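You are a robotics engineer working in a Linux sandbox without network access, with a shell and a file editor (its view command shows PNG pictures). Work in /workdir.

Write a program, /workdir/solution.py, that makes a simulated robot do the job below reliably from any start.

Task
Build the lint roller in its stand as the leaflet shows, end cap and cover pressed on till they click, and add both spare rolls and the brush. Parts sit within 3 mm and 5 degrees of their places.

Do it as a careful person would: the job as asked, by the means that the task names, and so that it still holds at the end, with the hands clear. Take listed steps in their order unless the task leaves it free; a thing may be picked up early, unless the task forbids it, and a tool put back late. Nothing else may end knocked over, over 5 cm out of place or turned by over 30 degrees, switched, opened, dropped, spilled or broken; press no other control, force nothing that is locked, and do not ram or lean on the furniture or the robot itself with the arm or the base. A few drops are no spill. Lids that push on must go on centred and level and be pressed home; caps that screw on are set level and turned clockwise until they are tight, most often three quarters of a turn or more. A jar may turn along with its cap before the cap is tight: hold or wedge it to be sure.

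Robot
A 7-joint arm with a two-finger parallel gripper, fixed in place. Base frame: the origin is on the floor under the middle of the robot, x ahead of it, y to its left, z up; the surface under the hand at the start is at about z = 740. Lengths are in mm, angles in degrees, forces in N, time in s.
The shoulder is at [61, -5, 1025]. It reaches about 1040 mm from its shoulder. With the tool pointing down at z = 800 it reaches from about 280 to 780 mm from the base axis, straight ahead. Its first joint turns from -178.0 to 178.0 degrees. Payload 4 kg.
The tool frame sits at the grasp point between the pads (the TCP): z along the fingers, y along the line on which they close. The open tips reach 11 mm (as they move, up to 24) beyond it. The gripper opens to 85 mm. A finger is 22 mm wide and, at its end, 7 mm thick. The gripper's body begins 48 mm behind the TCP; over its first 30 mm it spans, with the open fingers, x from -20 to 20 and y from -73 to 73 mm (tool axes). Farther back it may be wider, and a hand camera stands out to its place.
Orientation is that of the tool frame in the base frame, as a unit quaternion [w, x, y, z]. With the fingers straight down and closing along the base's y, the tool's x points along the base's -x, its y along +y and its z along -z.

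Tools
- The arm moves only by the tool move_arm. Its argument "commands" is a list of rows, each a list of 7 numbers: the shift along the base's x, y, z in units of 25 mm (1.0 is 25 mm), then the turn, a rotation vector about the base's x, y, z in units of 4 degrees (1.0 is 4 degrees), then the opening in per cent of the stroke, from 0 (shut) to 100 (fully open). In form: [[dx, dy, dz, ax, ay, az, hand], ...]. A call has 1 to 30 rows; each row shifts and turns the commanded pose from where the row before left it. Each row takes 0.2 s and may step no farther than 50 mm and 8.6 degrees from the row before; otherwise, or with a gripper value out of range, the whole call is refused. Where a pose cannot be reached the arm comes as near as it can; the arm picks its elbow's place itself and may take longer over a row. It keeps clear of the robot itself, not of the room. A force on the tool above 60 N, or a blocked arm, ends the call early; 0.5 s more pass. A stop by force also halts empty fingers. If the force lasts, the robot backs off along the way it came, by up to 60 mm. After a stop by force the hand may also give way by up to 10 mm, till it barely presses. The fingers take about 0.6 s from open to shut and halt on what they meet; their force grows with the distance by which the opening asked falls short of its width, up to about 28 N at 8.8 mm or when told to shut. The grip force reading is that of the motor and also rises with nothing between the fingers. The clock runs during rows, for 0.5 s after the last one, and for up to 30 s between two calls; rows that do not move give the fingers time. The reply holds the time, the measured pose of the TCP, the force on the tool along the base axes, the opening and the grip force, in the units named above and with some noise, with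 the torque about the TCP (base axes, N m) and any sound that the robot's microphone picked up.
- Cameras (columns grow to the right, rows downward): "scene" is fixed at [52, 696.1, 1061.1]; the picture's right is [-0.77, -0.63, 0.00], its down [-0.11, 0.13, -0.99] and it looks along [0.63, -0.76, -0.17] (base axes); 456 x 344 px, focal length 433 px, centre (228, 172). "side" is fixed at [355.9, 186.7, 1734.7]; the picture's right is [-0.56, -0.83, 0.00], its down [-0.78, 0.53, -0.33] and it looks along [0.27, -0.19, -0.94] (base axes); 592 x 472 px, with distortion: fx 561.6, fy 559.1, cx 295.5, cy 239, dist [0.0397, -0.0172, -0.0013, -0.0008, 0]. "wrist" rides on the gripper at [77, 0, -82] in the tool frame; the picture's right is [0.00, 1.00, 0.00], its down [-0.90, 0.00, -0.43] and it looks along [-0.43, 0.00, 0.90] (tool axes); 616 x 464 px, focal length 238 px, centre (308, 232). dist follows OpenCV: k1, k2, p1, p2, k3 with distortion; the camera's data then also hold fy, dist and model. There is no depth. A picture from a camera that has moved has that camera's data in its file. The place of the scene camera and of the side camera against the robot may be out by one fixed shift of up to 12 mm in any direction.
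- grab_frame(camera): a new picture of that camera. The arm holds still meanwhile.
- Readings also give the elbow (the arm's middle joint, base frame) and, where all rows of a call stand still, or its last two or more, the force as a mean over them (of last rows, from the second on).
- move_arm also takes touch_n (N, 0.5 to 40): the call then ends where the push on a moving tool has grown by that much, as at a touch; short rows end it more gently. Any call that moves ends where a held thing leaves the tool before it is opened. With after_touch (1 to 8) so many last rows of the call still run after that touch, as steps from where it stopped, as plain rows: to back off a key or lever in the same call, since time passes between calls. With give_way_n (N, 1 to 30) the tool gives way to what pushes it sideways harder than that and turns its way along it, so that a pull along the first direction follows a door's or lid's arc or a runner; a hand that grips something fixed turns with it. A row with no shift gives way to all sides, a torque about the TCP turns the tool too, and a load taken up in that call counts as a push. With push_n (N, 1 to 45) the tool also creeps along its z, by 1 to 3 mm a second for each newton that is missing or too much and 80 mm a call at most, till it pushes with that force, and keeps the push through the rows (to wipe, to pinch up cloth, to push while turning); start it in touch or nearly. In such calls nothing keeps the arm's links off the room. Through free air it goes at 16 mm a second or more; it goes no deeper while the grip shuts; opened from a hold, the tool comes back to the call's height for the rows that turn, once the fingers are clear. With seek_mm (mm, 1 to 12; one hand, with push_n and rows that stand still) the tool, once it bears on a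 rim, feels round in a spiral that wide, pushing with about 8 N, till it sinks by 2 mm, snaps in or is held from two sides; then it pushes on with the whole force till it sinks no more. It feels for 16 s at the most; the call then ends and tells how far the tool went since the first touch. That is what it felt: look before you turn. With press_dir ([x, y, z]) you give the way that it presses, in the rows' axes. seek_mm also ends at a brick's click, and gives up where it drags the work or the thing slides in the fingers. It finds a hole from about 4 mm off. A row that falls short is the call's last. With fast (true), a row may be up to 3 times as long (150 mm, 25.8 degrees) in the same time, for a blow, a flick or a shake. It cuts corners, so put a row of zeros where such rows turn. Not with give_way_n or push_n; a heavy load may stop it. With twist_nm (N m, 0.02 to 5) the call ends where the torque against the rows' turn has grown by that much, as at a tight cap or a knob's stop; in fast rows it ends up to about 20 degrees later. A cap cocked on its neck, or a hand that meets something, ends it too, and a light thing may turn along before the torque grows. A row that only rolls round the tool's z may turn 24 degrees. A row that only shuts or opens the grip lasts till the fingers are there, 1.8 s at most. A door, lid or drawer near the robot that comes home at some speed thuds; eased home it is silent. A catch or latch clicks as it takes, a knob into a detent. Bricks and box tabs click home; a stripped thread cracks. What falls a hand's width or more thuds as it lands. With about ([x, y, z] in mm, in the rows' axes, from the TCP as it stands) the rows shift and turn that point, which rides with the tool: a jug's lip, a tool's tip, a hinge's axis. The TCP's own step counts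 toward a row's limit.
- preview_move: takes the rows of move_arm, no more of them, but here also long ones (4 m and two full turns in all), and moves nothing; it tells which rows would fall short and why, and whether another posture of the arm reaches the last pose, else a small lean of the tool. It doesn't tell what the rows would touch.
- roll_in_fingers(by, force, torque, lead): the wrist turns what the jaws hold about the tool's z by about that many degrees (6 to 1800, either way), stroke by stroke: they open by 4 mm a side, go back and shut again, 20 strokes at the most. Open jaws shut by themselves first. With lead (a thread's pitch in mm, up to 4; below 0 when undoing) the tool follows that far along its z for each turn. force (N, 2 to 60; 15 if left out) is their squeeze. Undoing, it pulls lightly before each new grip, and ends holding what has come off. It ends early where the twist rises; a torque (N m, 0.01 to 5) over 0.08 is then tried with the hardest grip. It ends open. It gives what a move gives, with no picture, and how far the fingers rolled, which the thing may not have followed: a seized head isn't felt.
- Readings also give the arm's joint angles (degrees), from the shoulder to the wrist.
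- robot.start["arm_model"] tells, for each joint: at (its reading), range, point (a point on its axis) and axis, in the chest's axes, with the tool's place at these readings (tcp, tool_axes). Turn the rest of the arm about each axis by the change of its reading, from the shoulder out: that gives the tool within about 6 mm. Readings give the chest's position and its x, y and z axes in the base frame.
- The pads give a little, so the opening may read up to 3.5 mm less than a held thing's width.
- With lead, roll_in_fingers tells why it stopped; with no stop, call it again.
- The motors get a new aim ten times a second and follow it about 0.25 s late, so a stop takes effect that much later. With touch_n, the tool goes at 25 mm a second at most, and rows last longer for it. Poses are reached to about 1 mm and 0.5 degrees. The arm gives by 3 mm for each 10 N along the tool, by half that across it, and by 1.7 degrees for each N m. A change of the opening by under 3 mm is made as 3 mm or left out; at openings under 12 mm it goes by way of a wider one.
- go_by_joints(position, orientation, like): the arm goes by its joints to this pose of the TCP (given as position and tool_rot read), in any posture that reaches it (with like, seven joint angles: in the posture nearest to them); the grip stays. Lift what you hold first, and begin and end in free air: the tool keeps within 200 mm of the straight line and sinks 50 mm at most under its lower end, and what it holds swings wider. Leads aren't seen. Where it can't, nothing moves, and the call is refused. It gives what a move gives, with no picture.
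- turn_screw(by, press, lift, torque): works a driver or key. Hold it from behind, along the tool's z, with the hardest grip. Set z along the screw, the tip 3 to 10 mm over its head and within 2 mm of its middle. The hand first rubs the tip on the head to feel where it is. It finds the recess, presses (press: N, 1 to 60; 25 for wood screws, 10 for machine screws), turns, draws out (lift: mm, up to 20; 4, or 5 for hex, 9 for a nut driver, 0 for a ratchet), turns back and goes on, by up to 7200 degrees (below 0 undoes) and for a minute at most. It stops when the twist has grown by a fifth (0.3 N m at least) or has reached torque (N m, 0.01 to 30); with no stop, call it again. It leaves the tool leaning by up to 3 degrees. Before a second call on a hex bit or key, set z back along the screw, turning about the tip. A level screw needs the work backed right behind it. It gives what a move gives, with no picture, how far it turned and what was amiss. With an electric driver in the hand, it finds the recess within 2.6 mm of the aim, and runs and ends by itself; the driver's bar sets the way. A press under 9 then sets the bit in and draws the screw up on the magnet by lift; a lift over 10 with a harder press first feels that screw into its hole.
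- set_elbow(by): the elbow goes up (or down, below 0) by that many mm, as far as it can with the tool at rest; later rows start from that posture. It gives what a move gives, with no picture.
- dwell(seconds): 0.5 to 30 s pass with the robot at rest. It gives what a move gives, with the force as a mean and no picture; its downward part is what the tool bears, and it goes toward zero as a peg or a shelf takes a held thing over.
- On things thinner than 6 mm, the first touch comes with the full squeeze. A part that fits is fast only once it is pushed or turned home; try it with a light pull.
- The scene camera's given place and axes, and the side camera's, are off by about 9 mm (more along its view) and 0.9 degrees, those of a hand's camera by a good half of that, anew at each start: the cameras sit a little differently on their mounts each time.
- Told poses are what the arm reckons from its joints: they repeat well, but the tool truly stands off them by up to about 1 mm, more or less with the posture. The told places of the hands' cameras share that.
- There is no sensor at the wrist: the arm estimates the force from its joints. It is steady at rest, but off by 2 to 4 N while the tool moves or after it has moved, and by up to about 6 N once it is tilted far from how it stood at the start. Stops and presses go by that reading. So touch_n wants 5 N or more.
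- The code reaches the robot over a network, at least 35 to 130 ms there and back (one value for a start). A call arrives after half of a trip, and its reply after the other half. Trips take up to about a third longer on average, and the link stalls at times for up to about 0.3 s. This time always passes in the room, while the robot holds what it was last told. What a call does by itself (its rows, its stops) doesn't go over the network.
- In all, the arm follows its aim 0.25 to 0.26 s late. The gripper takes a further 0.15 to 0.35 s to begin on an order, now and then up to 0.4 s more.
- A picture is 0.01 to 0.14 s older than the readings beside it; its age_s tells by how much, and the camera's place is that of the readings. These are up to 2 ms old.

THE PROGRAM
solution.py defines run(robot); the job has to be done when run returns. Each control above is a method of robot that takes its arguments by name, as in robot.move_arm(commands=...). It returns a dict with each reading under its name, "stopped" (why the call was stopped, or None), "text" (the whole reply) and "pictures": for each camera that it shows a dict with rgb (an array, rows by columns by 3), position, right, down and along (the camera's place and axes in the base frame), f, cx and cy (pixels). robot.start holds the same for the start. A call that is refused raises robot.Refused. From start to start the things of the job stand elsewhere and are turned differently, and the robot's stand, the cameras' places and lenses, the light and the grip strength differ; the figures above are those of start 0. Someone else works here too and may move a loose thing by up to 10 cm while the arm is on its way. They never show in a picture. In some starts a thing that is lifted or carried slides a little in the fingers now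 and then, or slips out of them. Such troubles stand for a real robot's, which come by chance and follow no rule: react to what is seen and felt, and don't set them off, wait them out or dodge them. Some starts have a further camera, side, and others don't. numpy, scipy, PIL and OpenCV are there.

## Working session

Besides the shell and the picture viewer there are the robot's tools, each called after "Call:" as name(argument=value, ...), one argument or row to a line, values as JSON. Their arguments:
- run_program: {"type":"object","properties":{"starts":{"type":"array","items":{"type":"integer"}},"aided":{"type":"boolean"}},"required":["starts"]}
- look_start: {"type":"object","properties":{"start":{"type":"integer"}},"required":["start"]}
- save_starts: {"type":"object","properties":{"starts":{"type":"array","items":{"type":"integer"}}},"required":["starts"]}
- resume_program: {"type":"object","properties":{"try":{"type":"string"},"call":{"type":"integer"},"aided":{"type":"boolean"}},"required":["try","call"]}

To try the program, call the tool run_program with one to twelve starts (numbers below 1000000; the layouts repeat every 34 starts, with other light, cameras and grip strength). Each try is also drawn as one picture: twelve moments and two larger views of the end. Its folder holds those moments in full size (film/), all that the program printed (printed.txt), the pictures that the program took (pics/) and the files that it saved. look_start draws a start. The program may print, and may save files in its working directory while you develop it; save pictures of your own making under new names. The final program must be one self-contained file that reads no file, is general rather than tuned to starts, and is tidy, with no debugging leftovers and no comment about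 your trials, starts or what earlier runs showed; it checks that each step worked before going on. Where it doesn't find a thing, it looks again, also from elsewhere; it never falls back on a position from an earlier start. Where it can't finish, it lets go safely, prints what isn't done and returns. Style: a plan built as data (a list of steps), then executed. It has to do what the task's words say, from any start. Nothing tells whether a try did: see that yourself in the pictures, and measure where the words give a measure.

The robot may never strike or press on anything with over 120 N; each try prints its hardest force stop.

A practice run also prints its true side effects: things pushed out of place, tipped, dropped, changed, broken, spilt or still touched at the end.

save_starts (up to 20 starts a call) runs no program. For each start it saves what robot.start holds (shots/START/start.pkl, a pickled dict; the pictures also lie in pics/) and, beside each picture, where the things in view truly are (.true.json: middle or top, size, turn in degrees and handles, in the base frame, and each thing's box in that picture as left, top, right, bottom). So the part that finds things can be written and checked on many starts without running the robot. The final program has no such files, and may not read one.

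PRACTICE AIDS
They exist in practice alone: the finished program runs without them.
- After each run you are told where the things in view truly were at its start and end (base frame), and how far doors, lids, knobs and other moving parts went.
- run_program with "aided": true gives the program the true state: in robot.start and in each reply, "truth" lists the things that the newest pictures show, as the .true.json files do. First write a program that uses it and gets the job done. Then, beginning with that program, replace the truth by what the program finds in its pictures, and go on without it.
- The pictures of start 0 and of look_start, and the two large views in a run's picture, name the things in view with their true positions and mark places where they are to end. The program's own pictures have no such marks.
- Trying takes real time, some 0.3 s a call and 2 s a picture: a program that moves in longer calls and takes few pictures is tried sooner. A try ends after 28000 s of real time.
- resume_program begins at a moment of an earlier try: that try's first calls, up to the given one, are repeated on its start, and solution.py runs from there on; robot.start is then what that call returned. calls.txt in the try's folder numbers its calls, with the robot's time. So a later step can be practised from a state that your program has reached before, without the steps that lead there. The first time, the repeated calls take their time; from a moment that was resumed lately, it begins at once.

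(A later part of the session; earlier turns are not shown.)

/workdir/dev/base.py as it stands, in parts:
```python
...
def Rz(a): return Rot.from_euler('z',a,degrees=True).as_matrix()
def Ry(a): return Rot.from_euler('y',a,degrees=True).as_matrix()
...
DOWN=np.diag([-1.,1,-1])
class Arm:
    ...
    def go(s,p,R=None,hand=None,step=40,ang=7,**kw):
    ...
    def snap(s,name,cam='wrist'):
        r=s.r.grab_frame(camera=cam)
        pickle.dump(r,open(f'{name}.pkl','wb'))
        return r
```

Call:
run_program(
  starts=[9],
  aided=true,
)

```text
start 9: the program ran to its end; ended at 18 s after 16 calls; force stops 0; side effects: none; picture: runs/003_start9/film.png
truly, at the start (base frame, mm): roller stand middle [650.0, 40.0, 767.0], turned -90.0 degrees; roller handle middle [714.0, 358.0, 825.0], turned 11.0 degrees; spool middle [547.0, 79.0, 781.0], turned -20.0 degrees; sticky roll middle [557.0, 0.0, 780.0], turned 50.0 degrees; sticky roll middle [568.0, -168.0, 780.0], turned -80.0 degrees; sticky roll middle [681.0, -253.0, 780.0], turned -92.0 degrees; clothes brush middle [544.0, -84.0, 795.0], turned 56.0 degrees; end cap middle [752.0, 133.0, 748.0], turned 93.0 degrees; roller cover middle [595.0, 330.0, 767.0], turned 90.0 degrees; handle block middle [690.0, 250.0, 755.0], turned -90.0 degrees; leaflet middle [892.0, 40.0, 873.0], turned -91.0 degrees
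truly, at the end (base frame, mm): roller stand middle [650.0, 40.0, 767.0], turned -90.0 degrees; roller handle middle [714.0, 358.0, 825.0], turned 11.0 degrees; spool middle [547.0, 79.0, 781.0], turned -20.0 degrees; sticky roll middle [557.0, 0.0, 780.0], turned 50.0 degrees; sticky roll middle [568.0, -168.0, 780.0], turned -80.0 degrees; sticky roll middle [681.0, -253.0, 780.0], turned -92.0 degrees; clothes brush middle [544.0, -84.0, 795.0], turned 56.0 degrees; end cap middle [752.0, 133.0, 748.0], turned 93.0 degrees; roller cover middle [595.0, 330.0, 767.0], turned 90.0 degrees; leaflet middle [892.0, 40.0, 873.0], turned -91.0 degrees; handle block middle [690.0, 250.0, 755.0], turned -90.0 degrees
0], 'size': [46.0, 46.0, 80.0], 'yaw': -80.0, 'tilt': 0, 'foot_top_z': [740.0, 820.0]}, {'name': 'sticky roll', 'centre': [681.0, -253.0, 780.0], 'size': [46.0, 46.0, 80.0], 'yaw': -92.0, 'tilt': 0, 'foot_top_z': [740.0, 820.0]}, {'name': 'clothes brush', 'centre': [544.0, -84.0, 795.0], 'size': [20.0, 44.0, 110.0], 'yaw': 56.0, 'tilt': 0, 'foot_top_z': [740.0, 850.0]}, {'name': 'end cap', 'centre': [752.0, 133.0, 748.0], 'size': [38.0, 38.0, 16.0], 'yaw': 93.0, 'tilt': 0, 'foot_top_z': [740.0, 756.0]}, {'name': 'roller cover', 'centre': [595.0, 330.0, 767.0], 'size': [55.0, 55.0, 106.0], 'yaw': 90.0, 'tilt': 90, 'foot_top_z': [740.0, 795.0]}, {'name': 'handle block', 'centre': [690.0, 250.0, 755.0], 'size': [70.0, 70.0, 30.0], 'yaw': -90.0, 'tilt': 0, 'foot_top_z': [740.0, 770.0]}, {'name': 'leaflet', 'centre': [892.0, 40.0, 873.0], 'size': [420.0, 193.0, 265.0], 'yaw': -91.0, 'tilt': 0, 'foot_top_z': [740.0, 1005.0]}]
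go [ 700   -9 1060] -> [699.6, -8.5, 1060.4] rot err 0.41 F [-0.6, 0.7, -2.4] op 85.1 None []
clock: 1.6
position: [699.6, -8.5, 1060.4]
tool_rot: [0.239, -0.002, 0.971, 0.0]
wrist_force: [-0.6, 0.7, -2.4]
moment: [-0.19, -0.35, -0.02]
opening: 85.1
grip_force: 0.0
joint angles: [-35.3, 43.8, -72.0, 74.0, 56.2, 66.0, 146.2]
elbow: [288.0, -174.1, 1332.8]
joints allow a turn about the tool's z of: [360.0, -30.0]
chest position: [0.0, 0.1, 1024.8]
chest axes: [[1.0, 0.0, 0.0], [0.0, 1.0, 0.0], [0.0, 0.0, 1.0]]
dict_keys(['stopped', 'text', 'clock', 'position', 'tool_rot', 'wrist_force', 'moment', 'opening', 'grip_force', 'joint angles', 'elbow', "joints allow a turn about the tool's z of", 'chest position', 'chest axes', 'truth', 'pictures'])
go [ 800   -9 1000] -> [799.3, -9.4, 1000.7] rot err 0.26 F [-0.3, 0.7, -2.2] op 85.1 None []
go [ 850 -110 1020] -> [848.8, -109.5, 1020.3] rot err 0.47 F [-0.5, 1.3, -2.0] op 85.1 None []
go [ 850  100 1020] -> [850.1, 99.4, 1020.4] rot err 0.12 F [-0.2, 0.4, -1.6] op 85.1 None []
go [ 815 -110  950] -> [814.8, -109.4, 949.0] rot err 0.32 F [-0.4, 1.9, -0.5] op 85.1 None []
go [815 100 950] -> [815.1, 99.2, 950.3] rot err 0.20 F [-0.3, 1.2, -2.2] op 85.1 None []
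go [ 770 -110  900] -> [769.9, -110.4, 900.1] rot err 0.26 F [-0.2, 1.5, -1.6] op 85.1 None []
go [775  70 960] -> [775.1, 68.7, 959.1] rot err 0.17 F [-0.8, 1.0, -1.3] op 85.1 None []
taken
dict_keys(['stopped', 'text', 'taken', 'truth', 'pictures'])
go [ 700   -9 1060] -> [700.4, -9.5, 1059.8] rot err 0.20 F [-0.1, 1.4, -1.6] op 85.1 None []
```

```bash
cd /workdir; ls -R runs/003_start9 | head -60; cat runs/003_start9/calls.txt | cut -c1-200; python3 - <<'E'
from PIL import Image
import glob
fs=sorted(glob.glob('/workdir/runs/003_start9/pics/*wrist.png'));print(fs)
E
```

```text
runs/003_start9:
calls.txt
film
film.png
leaf0.pkl
leaf1.pkl
leaf2.pkl
leaf3.pkl
leaf4.pkl
leaf5.pkl
leaf6.pkl
pics
printed.txt
solution.py

runs/003_start9/film:
00_0s.png
01_0s.png
02_7s.png
03_7s.png
04_7s.png
05_7s.png
06_13s.png
07_13s.png
08_13s.png
09_13s.png
10_18s.png
11_18s.png

runs/003_start9/pics:
000_scene.json
000_scene.png
000_side.json
000_side.png
000_wrist.json
000_wrist.png
003_wrist.json
003_wrist.png
005_wrist.json
005_wrist.png
008_wrist.json
008_wrist.png
010_wrist.json
010_wrist.png
012_wrist.json
012_wrist.png
015_wrist.json
015_wrist.png
017_wrist.json
017_wrist.png
1 1.6 s move_arm
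2 3.5 s move_arm
3 3.5 s grab_frame
4 4.7 s move_arm
5 4.8 s grab_frame
6 7.3 s move_arm
7 7.3 s grab_frame
8 9.1 s move_arm
9 9.2 s grab_frame
10 11.1 s move_arm
11 11.2 s grab_frame
12 12.9 s move_arm
13 13.0 s grab_frame
14 15.3 s move_arm
15 15.4 s grab_frame
16 17.5 s move_arm
['/workdir/runs/003_start9/pics/000_wrist.png', '/workdir/runs/003_start9/pics/003_wrist.png', '/workdir/runs/003_start9/pics/005_wrist.png', '/workdir/runs/003_start9/pics/008_wrist.png', '/workdir/runs/003_start9/pics/010_wrist.png', '/workdir/runs/003_start9/pics/012_wrist.png', '/workdir/runs/003_start9/pics/015_wrist.png', '/workdir/runs/003_start9/pics/017_wrist.png']
```

```bash
cd /workdir; python3 - <<'E'
from PIL import Image
import glob
fs=sorted(glob.glob('/workdir/runs/003_start9/pics/*wrist.png'))[1:]
W=Image.new('RGB',(616*3,464*3))
for i,f in enumerate(fs):
    W.paste(Image.open(f).rotate(180),((i%3)*616,(i//3)*464))
W.save('v.png')
E
```

```text
(no output)
```

View /workdir/v.png

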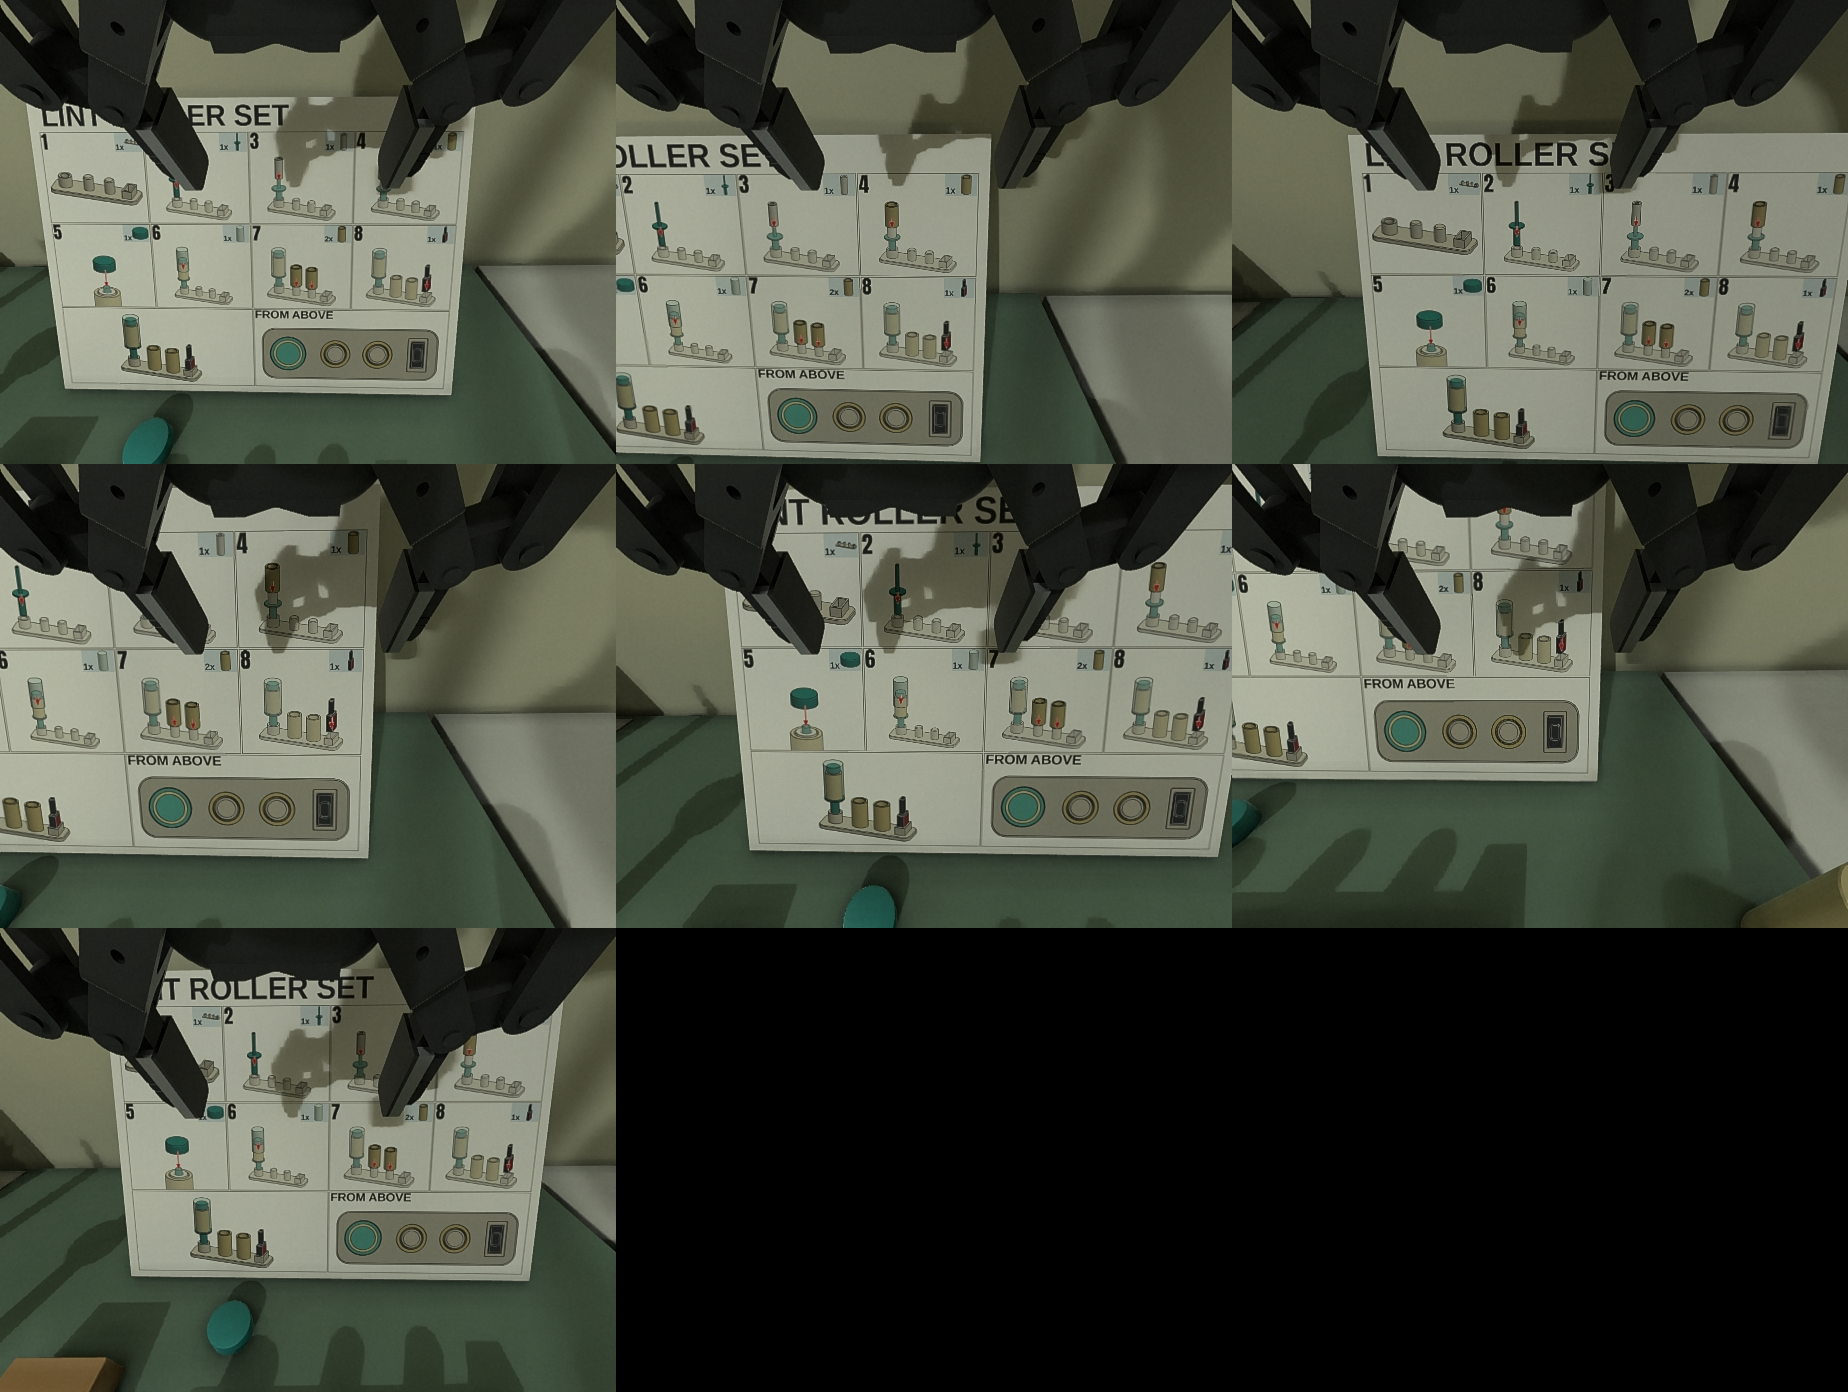

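```bash
cd /workdir; python3 - <<'E'
from PIL import Image
im=Image.open('/workdir/runs/003_start9/pics/012_wrist.png').rotate(180).crop((110,60,616,400)).resize((506*3,340*3),Image.LANCZOS)
im.save('v.png')
E
```

```text
(no output)
```

View /workdir/v.png

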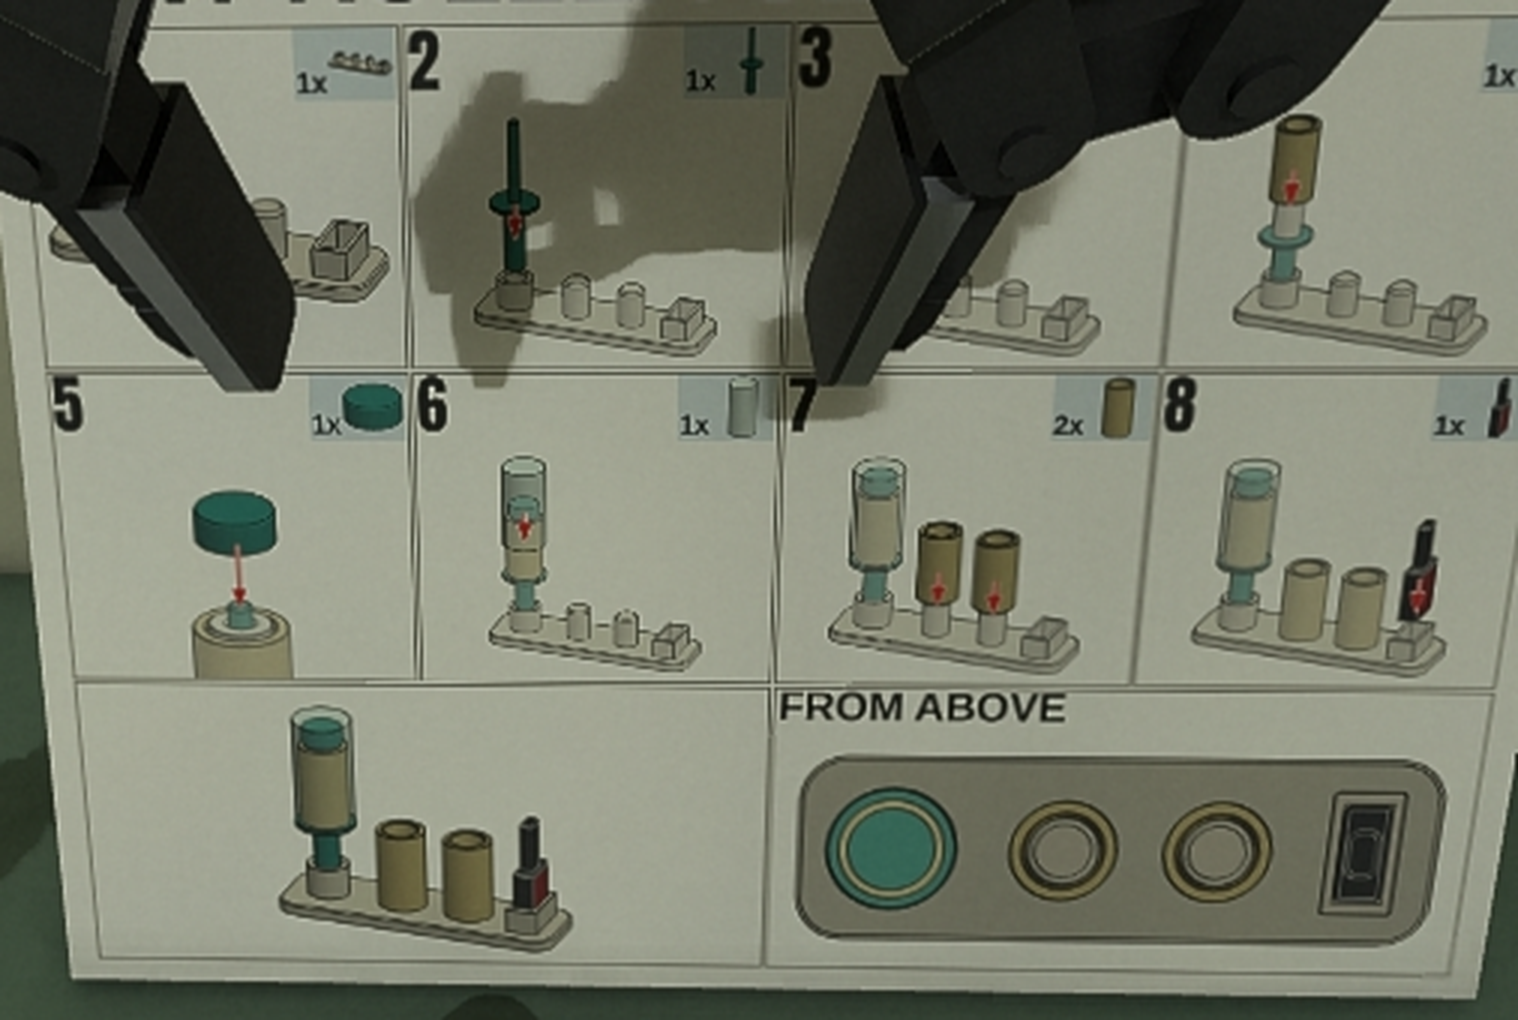

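View /workdir/runs/003_start9/film.png

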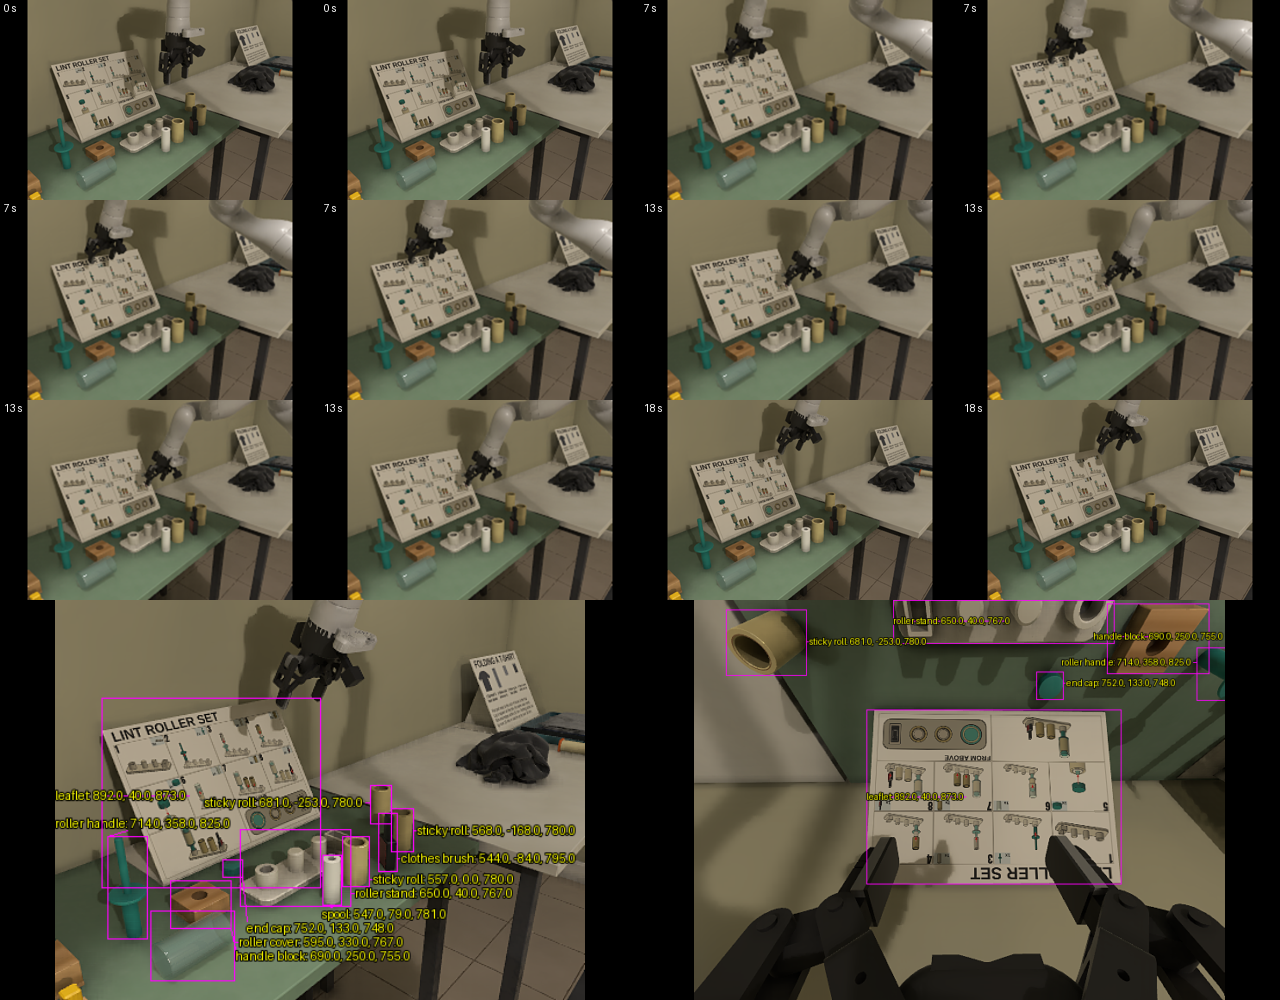

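```bash
cd /workdir; cat dev/base.py > solution.py; cat >> solution.py <<'E'
CAM=np.array([77.,0,-82]); 
def campose(target,dist,az,tilt):
    # tool tilted forward by tilt, heading az; the optical axis passes through target
    R=Rz(az)@Ry(-tilt)@DOWN
    al=R@np.array([-0.431,0,0.902]); dn=R@np.array([-.902,0,-.431])
    v=al-0.15*dn; v/=np.linalg.norm(v)
    c=np.array(target,float)-v*dist
    return c-R@CAM,R
def run(robot):
    a=Arm(robot)
    i=0
    for name,t,d,az,tilt in [
        ('st0',[650,40,780],230,0,-25),('st1',[650,130,780],170,0,-20),('st2',[650,-50,780],170,0,-20),('st3',[650,40,780],240,0,20),
        ('br0',[544,-84,820],160,0,-20),('br1',[544,-84,810],190,-40,20),('br2',[544,-84,810],190,40,20),('br3',[544,-84,810],190,100,20),('br4',[544,-84,810],190,-100,20),
        ('sp0',[547,79,810],160,0,-20),('sp1',[547,60,790],180,0,25),
        ('cv0',[595,330,767],170,0,-20),('cv1',[595,330,767],180,0,20),('cv2',[595,330,767],200,80,10),('cv3',[595,330,767],200,-80,10),
        ('ha0',[714,358,850],220,0,25),('ha1',[714,358,830],220,20,45),
        ('cap0',[752,133,750],200,0,0)]:
        p,R=campose(t,d,az,tilt)
        a.go([a.p[0],a.p[1],max(a.p[2],960)])
        a.go([p[0],p[1],max(p[2],960)],R)
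        a.go(p,R)
        a.snap(name)
    a.go([a.p[0],a.p[1],1000])
E
python3 - <<'E'
exec(open('/workdir/solution.py').read())
for name,t,d,az,tilt in [
        ('st0',[650,40,780],230,0,-25),('st1',[650,130,780],170,0,-20),('st2',[650,-50,780],170,0,-20),('st3',[650,40,780],240,0,20),
        ('br0',[544,-84,820],160,0,-20),('br1',[544,-84,810],190,-40,20),('br2',[544,-84,810],190,40,20),('br3',[544,-84,810],190,100,20),('br4',[544,-84,810],190,-100,20),
        ('sp0',[547,79,810],160,0,-20),('sp1',[547,60,790],180,0,25),
        ('cv0',[595,330,767],170,0,-20),('cv1',[595,330,767],180,0,20),('cv2',[595,330,767],200,80,10),('cv3',[595,330,767],200,-80,10),
        ('ha0',[714,358,850],220,0,25),('ha1',[714,358,830],220,20,45),
        ('cap0',[752,133,750],200,0,0)]:
    print(name,np.round(campose(t,d,az,tilt)[0]))
E
```

```text
st0 [717.  40. 901.]
st1 [703. 130. 846.]
st2 [703. -50. 846.]
st3 [606.  40. 921.]
br0 [597. -84. 876.]
br1 [533. -75. 911.]
br2 [533. -93. 911.]
br3 [546. -98. 911.]
br4 [546. -70. 911.]
sp0 [600.  79. 866.]
sp1 [531.  60. 882.]
cv0 [648. 330. 833.]
cv1 [587. 330. 860.]
cv2 [595. 329. 878.]
cv3 [595. 331. 878.]
ha0 [671. 358. 972.]
ha1 [637. 330. 930.]
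cap0 [770. 133. 859.]
```

```bash
cd /workdir; sed -i "s/('cv0',\[595,330,767\],170,0,-20)/('cv0',[595,330,767],190,0,-5)/" solution.py
```

```text
(no output)
```

Call:
run_program(
  starts=[9],
  aided=true,
)

```text
start 9: the program ran to its end; ended at 90 s after 73 calls; force stops 0; side effects: none; picture: runs/004_start9/film.png
truly, at the start (base frame, mm): roller stand middle [650.0, 40.0, 767.0], turned -90.0 degrees; roller handle middle [714.0, 358.0, 825.0], turned 11.0 degrees; spool middle [547.0, 79.0, 781.0], turned -20.0 degrees; sticky roll middle [557.0, 0.0, 780.0], turned 50.0 degrees; sticky roll middle [568.0, -168.0, 780.0], turned -80.0 degrees; sticky roll middle [681.0, -253.0, 780.0], turned -92.0 degrees; clothes brush middle [544.0, -84.0, 795.0], turned 56.0 degrees; end cap middle [752.0, 133.0, 748.0], turned 93.0 degrees; roller cover middle [595.0, 330.0, 767.0], turned 90.0 degrees; handle block middle [690.0, 250.0, 755.0], turned -90.0 degrees; leaflet middle [892.0, 40.0, 873.0], turned -91.0 degrees
truly, at the end (base frame, mm): roller stand middle [650.0, 40.0, 767.0], turned -90.0 degrees; roller handle middle [714.0, 358.0, 825.0], turned 11.0 degrees; spool middle [547.0, 79.0, 781.0], turned -20.0 degrees; sticky roll middle [557.0, 0.0, 780.0], turned 50.0 degrees; sticky roll middle [568.0, -168.0, 780.0], turned -80.0 degrees; sticky roll middle [681.0, -253.0, 780.0], turned -92.0 degrees; clothes brush middle [544.0, -84.0, 795.0], turned 56.0 degrees; end cap middle [752.0, 133.0, 748.0], turned 93.0 degrees; roller cover middle [595.0, 330.0, 767.0], turned 90.0 degrees; leaflet middle [892.0, 40.0, 873.0], turned -91.0 degrees
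-0.4, -2.0] op 85.1 None []
go [599.7  79.  960. ] -> [472.6, -90.1, 1050.0] rot err 68.65 F [0.9, 0.0, -1.2] op 85.1 None []
go [531.  60. 960.] -> [418.0, -102.6, 1049.5] rot err 62.16 F [-0.9, -0.9, -0.4] op 85.1 None []
go [531.  60. 882.] -> [417.7, -101.0, 1030.5] rot err 62.20 F [-1.5, 0.1, -1.2] op 85.1 None []
go [531.  60. 960.] -> [417.6, -101.6, 1109.7] rot err 61.93 F [-1.3, -0.2, -3.1] op 85.1 None []
go [625. 330. 960.] -> [512.2, 170.1, 1108.9] rot err 61.77 F [0.4, -0.2, -1.2] op 85.1 None []
go [625.  330.  864.4] -> [511.9, 168.8, 1013.0] rot err 61.90 F [-0.6, -0.8, -1.5] op 85.1 None []
go [625. 330. 960.] -> [512.0, 169.3, 1109.5] rot err 61.84 F [0.1, -0.8, -2.1] op 85.1 None []
go [587.1 330.  960. ] -> [474.2, 169.0, 1109.4] rot err 61.79 F [-0.6, -0.6, -2.0] op 85.1 None []
go [587.1 330.  860. ] -> [474.8, 168.5, 1010.0] rot err 61.82 F [-0.1, 0.5, -1.1] op 85.1 None []
go [587.1 330.  960. ] -> [474.4, 169.4, 1108.4] rot err 61.82 F [0.1, 0.7, -1.8] op 85.1 None []
go [594.9 329.3 960. ] -> [476.9, 168.6, 1108.1] rot err 40.11 F [1.2, -0.2, -1.6] op 85.1 None []
go [594.9 329.3 877.8] -> [476.1, 167.4, 1054.1] rot err 40.17 F [1.9, -1.2, -0.7] op 85.1 None []
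go [594.9 329.3 960. ] -> [475.6, 167.3, 1136.5] rot err 39.92 F [-0.7, -0.8, -2.1] op 85.1 None []
go [594.9 330.7 960. ] -> [476.0, 170.1, 1136.5] rot err 40.68 F [-1.3, 0.9, -0.8] op 85.1 None []
go [594.9 330.7 877.8] -> [476.0, 169.4, 1053.7] rot err 40.87 F [-1.5, 1.3, -0.4] op 85.1 None []
go [594.9 330.7 960. ] -> [475.9, 170.4, 1136.1] rot err 40.57 F [-1.2, 0.5, -1.1] op 85.1 None []
go [671.2 358.  971.7] -> [552.9, 197.3, 1148.2] rot err 40.54 F [-2.4, 0.1, -1.5] op 85.1 None []
go [671.2 358.  971.7] -> [553.1, 197.0, 1148.3] rot err 40.54 F [-2.5, 0.2, -1.6] op 85.1 None []
go [671.2 358.  971.7] -> [553.1, 197.1, 1148.3] rot err 40.54 F [-2.4, 0.2, -1.6] op 85.1 None []
go [637.1 330.  960. ] -> [518.5, 169.8, 1136.5] rot err 40.63 F [-1.9, -1.1, -1.0] op 85.1 None []
go [637.1 330.  929.7] -> [518.8, 168.2, 1107.3] rot err 40.52 F [-1.7, -0.2, -1.5] op 85.1 None []
go [637.1 330.  960. ] -> [519.0, 169.6, 1137.1] rot err 40.59 F [-1.5, -0.3, -2.0] op 85.1 None []
go [770.5 133.  960. ] -> [652.1, -26.4, 1136.4] rot err 40.58 F [-1.3, 1.8, -2.2] op 85.1 None []
go [770.5 133.  859.3] -> [651.8, -27.1, 1035.4] rot err 40.86 F [-1.5, 1.3, -1.3] op 85.1 None []
go [ 770.5  133.  1000. ] -> [652.3, -27.4, 1176.5] rot err 40.82 F [-1.7, 0.0, -2.1] op 85.1 None []
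```

```bash
cd /workdir; head -32 runs/004_start9/printed.txt; cat runs/004_start9/calls.txt | head -40
```

```text
go [551.3  24.5 989.4] -> [551.3, 24.5, 989.4] rot err 0.00 F [0.0, -0.1, 0.0] op 85.1 None []
go [717.1  40.  960. ] -> [657.6, 34.7, 970.4] rot err 9.13 F [-0.4, -1.5, -1.6] op 85.1 None []
go [717.1  40.  900.9] -> [657.3, 34.4, 911.0] rot err 9.02 F [-0.1, 0.1, 0.5] op 85.1 None []
go [717.1  40.  960. ] -> [657.5, 35.0, 971.1] rot err 9.13 F [-0.2, -0.8, -1.1] op 85.1 None []
go [703.2 130.  960. ] -> [643.6, 125.4, 970.2] rot err 8.76 F [-0.5, -0.7, 0.4] op 85.1 None []
go [703.2 130.  846.4] -> [644.3, 124.6, 856.7] rot err 8.76 F [0.7, 0.5, -0.5] op 85.1 None []
go [703.2 130.  960. ] -> [644.1, 124.8, 970.3] rot err 8.98 F [1.1, 0.4, 0.1] op 85.1 None []
go [703.2 -50.  960. ] -> [644.1, -54.3, 970.6] rot err 8.98 F [-1.1, -0.8, -1.4] op 85.1 None []
go [703.2 -50.  846.4] -> [644.0, -54.7, 857.0] rot err 8.98 F [0.5, 0.8, -0.9] op 85.1 None []
go [703.2 -50.  960. ] -> [644.5, -55.7, 969.3] rot err 8.98 F [0.0, -0.6, 0.5] op 85.1 None []
go [605.9  40.  960. ] -> [546.5, 34.5, 970.0] rot err 9.07 F [-0.1, 0.3, -1.9] op 85.1 None []
go [605.9  40.  920.9] -> [547.0, 34.0, 931.3] rot err 8.85 F [-2.1, 0.5, -1.7] op 85.1 None []
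go [605.9  40.  960. ] -> [547.4, 34.8, 970.1] rot err 8.85 F [-1.9, 0.4, -1.8] op 85.1 None []
go [596.7 -84.  960. ] -> [537.8, -89.1, 970.7] rot err 8.99 F [0.7, -0.1, -1.3] op 85.1 None []
go [596.7 -84.  876.4] -> [537.5, -90.0, 886.1] rot err 8.87 F [1.4, -0.1, -0.6] op 85.1 None []
go [596.7 -84.  960. ] -> [538.1, -89.9, 970.7] rot err 9.10 F [0.2, -0.4, -2.2] op 85.1 None []
go [533.3 -75.  960. ] -> [474.9, -81.0, 970.1] rot err 8.93 F [-1.7, 0.1, -0.6] op 85.1 None []
go [533.3 -75.  911. ] -> [474.3, -80.8, 920.8] rot err 8.84 F [-0.3, -0.3, -1.0] op 85.1 None []
go [533.3 -75.  960. ] -> [474.3, -80.7, 971.1] rot err 8.94 F [-1.2, 0.7, -1.4] op 85.1 None []
go [533.3 -93.  960. ] -> [475.2, -98.8, 970.3] rot err 9.02 F [-0.3, 0.5, -2.1] op 85.1 None []
go [533.3 -93.  911. ] -> [474.3, -98.9, 921.1] rot err 8.93 F [-0.4, -1.2, -0.4] op 85.1 None []
go [533.3 -93.  960. ] -> [474.2, -98.2, 970.9] rot err 8.88 F [0.1, 0.0, -0.8] op 85.1 None []
go [546.4 -97.8 960. ] -> [476.7, -98.9, 970.2] rot err 52.06 F [-0.7, 0.0, -1.6] op 85.1 None []
go [546.4 -97.8 911. ] -> [475.3, -97.5, 945.7] rot err 52.18 F [0.1, -0.3, -1.5] op 85.1 None []
go [546.4 -97.8 960. ] -> [474.9, -97.1, 995.1] rot err 52.17 F [0.0, -0.6, -1.8] op 85.1 None []
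go [546.4 -70.2 960. ] -> [474.9, -97.1, 994.9] rot err 149.68 F [0.3, -1.1, -2.1] op 85.1 None []
go [546.4 -70.2 911. ] -> [473.7, -95.2, 958.2] rot err 149.13 F [-0.1, -0.2, -1.3] op 85.1 None []
go [546.4 -70.2 960. ] -> [473.7, -95.2, 1007.7] rot err 149.11 F [0.5, -0.1, -1.2] op 85.1 None []
go [599.7  79.  960. ] -> [473.8, -91.9, 1007.6] rot err 69.00 F [0.7, -0.8, -1.5] op 85.1 None []
go [599.7  79.  866.4] -> [473.6, -89.9, 955.7] rot err 68.75 F [-0.2, -0.4, -2.0] op 85.1 None []
go [599.7  79.  960. ] -> [472.6, -90.1, 1050.0] rot err 68.65 F [0.9, 0.0, -1.2] op 85.1 None []
go [531.  60. 960.] -> [418.0, -102.6, 1049.5] rot err 62.16 F [-0.9, -0.9, -0.4] op 85.1 None []
1 1.2 s move_arm
2 3.4 s move_arm
3 4.3 s move_arm
4 4.4 s grab_frame
5 5.5 s move_arm
6 6.7 s move_arm
7 7.8 s move_arm
8 7.9 s grab_frame
9 9.8 s move_arm
10 12.1 s move_arm
11 14.0 s move_arm
12 14.1 s grab_frame
13 16.0 s move_arm
14 17.9 s move_arm
15 19.4 s move_arm
16 19.4 s grab_frame
17 21.0 s move_arm
18 22.7 s move_arm
19 24.0 s move_arm
20 24.1 s grab_frame
21 25.3 s move_arm
22 27.7 s move_arm
23 28.8 s move_arm
24 28.8 s grab_frame
25 29.8 s move_arm
26 33.2 s move_arm
27 34.1 s move_arm
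28 34.2 s grab_frame
29 35.1 s move_arm
30 36.5 s move_arm
31 37.4 s move_arm
32 37.5 s grab_frame
33 38.5 s move_arm
34 39.2 s move_arm
35 40.2 s move_arm
36 40.2 s grab_frame
37 41.2 s move_arm
38 42.0 s move_arm
39 42.9 s move_arm
40 43.0 s grab_frame
```

```bash
cd /workdir; cat > dev/mont.py <<'E'
import sys,glob
from PIL import Image, ImageDraw
def mont(fs,cols=3,out='/workdir/v.png',scale=1,rot=False,crop=None):
    ims=[Image.open(f).convert('RGB') for f in fs]
    if crop: ims=[i.crop(crop) for i in ims]
    w,h=int(ims[0].width*scale),int(ims[0].height*scale)
    W=Image.new('RGB',(w*cols,h*((len(fs)+cols-1)//cols)))
    for i,(im,f) in enumerate(zip(ims,fs)):
        im=im.resize((w,h),Image.LANCZOS)
        if rot: im=im.rotate(180)
        ImageDraw.Draw(im).text((3,3),f.split('/')[-1],fill=(255,255,0))
        W.paste(im,((i%cols)*w,(i//cols)*h))
    W.save(out)
if __name__=='__main__':
    mont(sys.argv[3:],int(sys.argv[1]),scale=float(sys.argv[2]))
E
python3 dev/mont.py 3 1 $(ls runs/004_start9/pics/*wrist.png | sed -n '2,7p')
```

```text
(no output)
```

View /workdir/v.png

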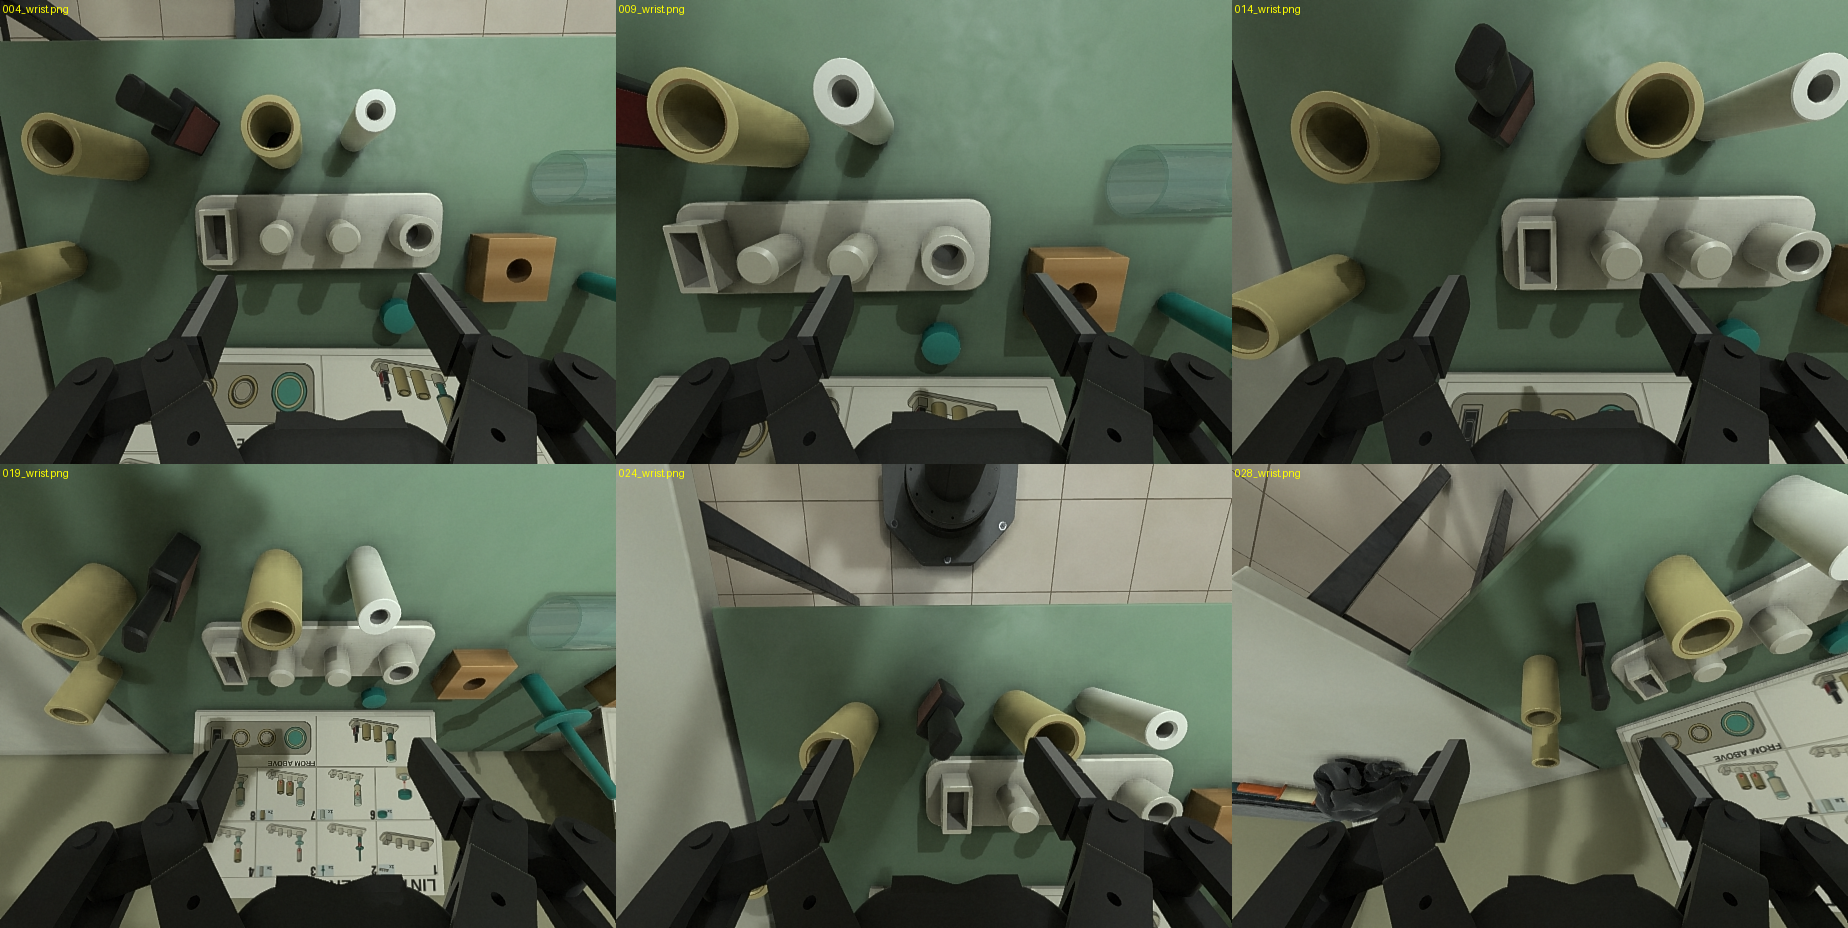

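```bash
cd /workdir; cat > dev/kin.py <<'E'
import numpy as np
def skew(v):
    v=np.asarray(v,float); K=np.zeros(v.shape[:-1]+(3,3))
    K[...,0,1],K[...,0,2],K[...,1,2]=-v[...,2],v[...,1],-v[...,0]
    return K-np.swapaxes(K,-1,-2)
class Kin:
    def __init__(s,start):
        m=start['arm_model']; C=np.array(start['chest axes'],float).T; c=np.array(start['chest position'],float)
        s.at=np.array(m['at'],float); s.lim=np.array(m['range'],float)
        s.pt=np.array(m['point'])@C.T+c; ax=np.array(m['axis'])@C.T; s.ax=ax/np.linalg.norm(ax,axis=1)[:,None]
        s.tcp=C@np.array(m['tcp'])+c; s.R0=C@np.array(m['tool_axes'],float).T
        s.K=skew(s.ax); s.K2=s.K@s.K
    def fk(s,q):
        q=np.atleast_2d(q); d=np.radians(q-s.at); n=len(q)
        R=np.broadcast_to(np.eye(3),(n,3,3)); t=np.zeros((n,3)); P=np.empty((n,7,3)); A=np.empty((n,7,3))
        for j in range(7):
            P[:,j]=R@s.pt[j]+t; A[:,j]=R@s.ax[j]
            R=R@(np.eye(3)+np.sin(d[:,j])[:,None,None]*s.K[j]+(1-np.cos(d[:,j]))[:,None,None]*s.K2[j])
            t=P[:,j]-R@s.pt[j]
        return R@s.tcp+t,R@s.R0,P,A
    def ik(s,p,R,q0,iters=40,margin=5):
        p=np.atleast_2d(p); R=np.reshape(R,(-1,3,3)); q=np.array(np.broadcast_to(q0,(len(p),7)),float)
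        for i in range(iters):
            tp,tR,P,A=s.fk(q)
            E=R@np.swapaxes(tR,1,2); w=.5*np.stack([E[:,2,1]-E[:,1,2],E[:,0,2]-E[:,2,0],E[:,1,0]-E[:,0,1]],1)
            ang=np.arccos(np.clip((np.trace(E,axis1=1,axis2=2)-1)/2,-1,1)); w=w*(ang/np.maximum(np.sin(ang),1e-6))[:,None]
            e=np.concatenate([(p-tp)/300,w],1)
            J=np.swapaxes(np.concatenate([np.cross(A,tp[:,None]-P)/300,A],2),1,2)
            dq=np.degrees((np.swapaxes(J,1,2)@np.linalg.solve(J@np.swapaxes(J,1,2)+.002*np.eye(6),e[...,None]))[...,0])
            dq*=np.minimum(1,20/np.maximum(np.abs(dq).max(1),1e-9))[:,None]
            q=np.clip(q+dq,s.lim[:,0]+margin,s.lim[:,1]-margin)
        return q,np.linalg.norm(e,axis=1)*300
E
python3 - <<'E'
import sys; sys.path.insert(0,'dev')
from kin import *; from base import *
import pickle
np.set_printoptions(precision=2,suppress=True)
for s in (0,9,8):
    st=pickle.load(open(f'shots/{s}/start.pkl','rb')); k=Kin(st)
    p,R,P,A=k.fk(np.zeros(7)); print(p,R,P,A,sep='\n') if s==9 else print(p)
    p,R,P,A=k.fk(np.array([-35.3, 43.8, -72.0, 74.0, 56.2, 66.0, 146.2])); print(p)
for q7 in (-90,0,90):
    p,R,P,A=k.fk(np.array([0,30,0,80,0,70,q7])); print(q7,p,R)
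E
```

```text
[[  59.5     1.22 2069.33]]
[[ 699.81   -7.69 1060.74]]
[[  59.74    1.58 2069.42]]
[[[-1. -0.  0.]
  [ 0. -1.  0.]
  [ 0.  0.  1.]]]
[[[  60.      0.1   896.4 ]
  [  59.99   -5.25 1024.8 ]
  [  59.99  -11.62 1235.19]
  [  59.93   -5.25 1445.56]
  [  59.93    1.07 1654.02]
  [  59.84    1.27 1759.92]
  [  59.78    1.5  1927.42]]]
[[[ 0.  0.  1.]
  [-0.  1.  0.]
  [-0. -0. -1.]
  [ 0.  1. -0.]
  [ 0. -0. -1.]
  [ 0.  1. -0.]
  [-0. -0. -1.]]]
[[ 699.94   -7.79 1060.82]]
[[  59.82    1.45 2069.54]]
[[ 699.88   -7.8  1060.91]]
-90 [[565.66   1.31 972.31]] [[[-0. -1.  0.]
  [-1.  0. -0.]
  [ 0. -0. -1.]]]
0 [[565.7    1.37 972.31]] [[[ 1. -0.  0.]
  [-0. -1. -0.]
  [ 0.  0. -1.]]]
90 [[565.64   1.4  972.31]] [[[ 0.  1.  0.]
  [ 1. -0. -0.]
  [-0.  0. -1.]]]
```

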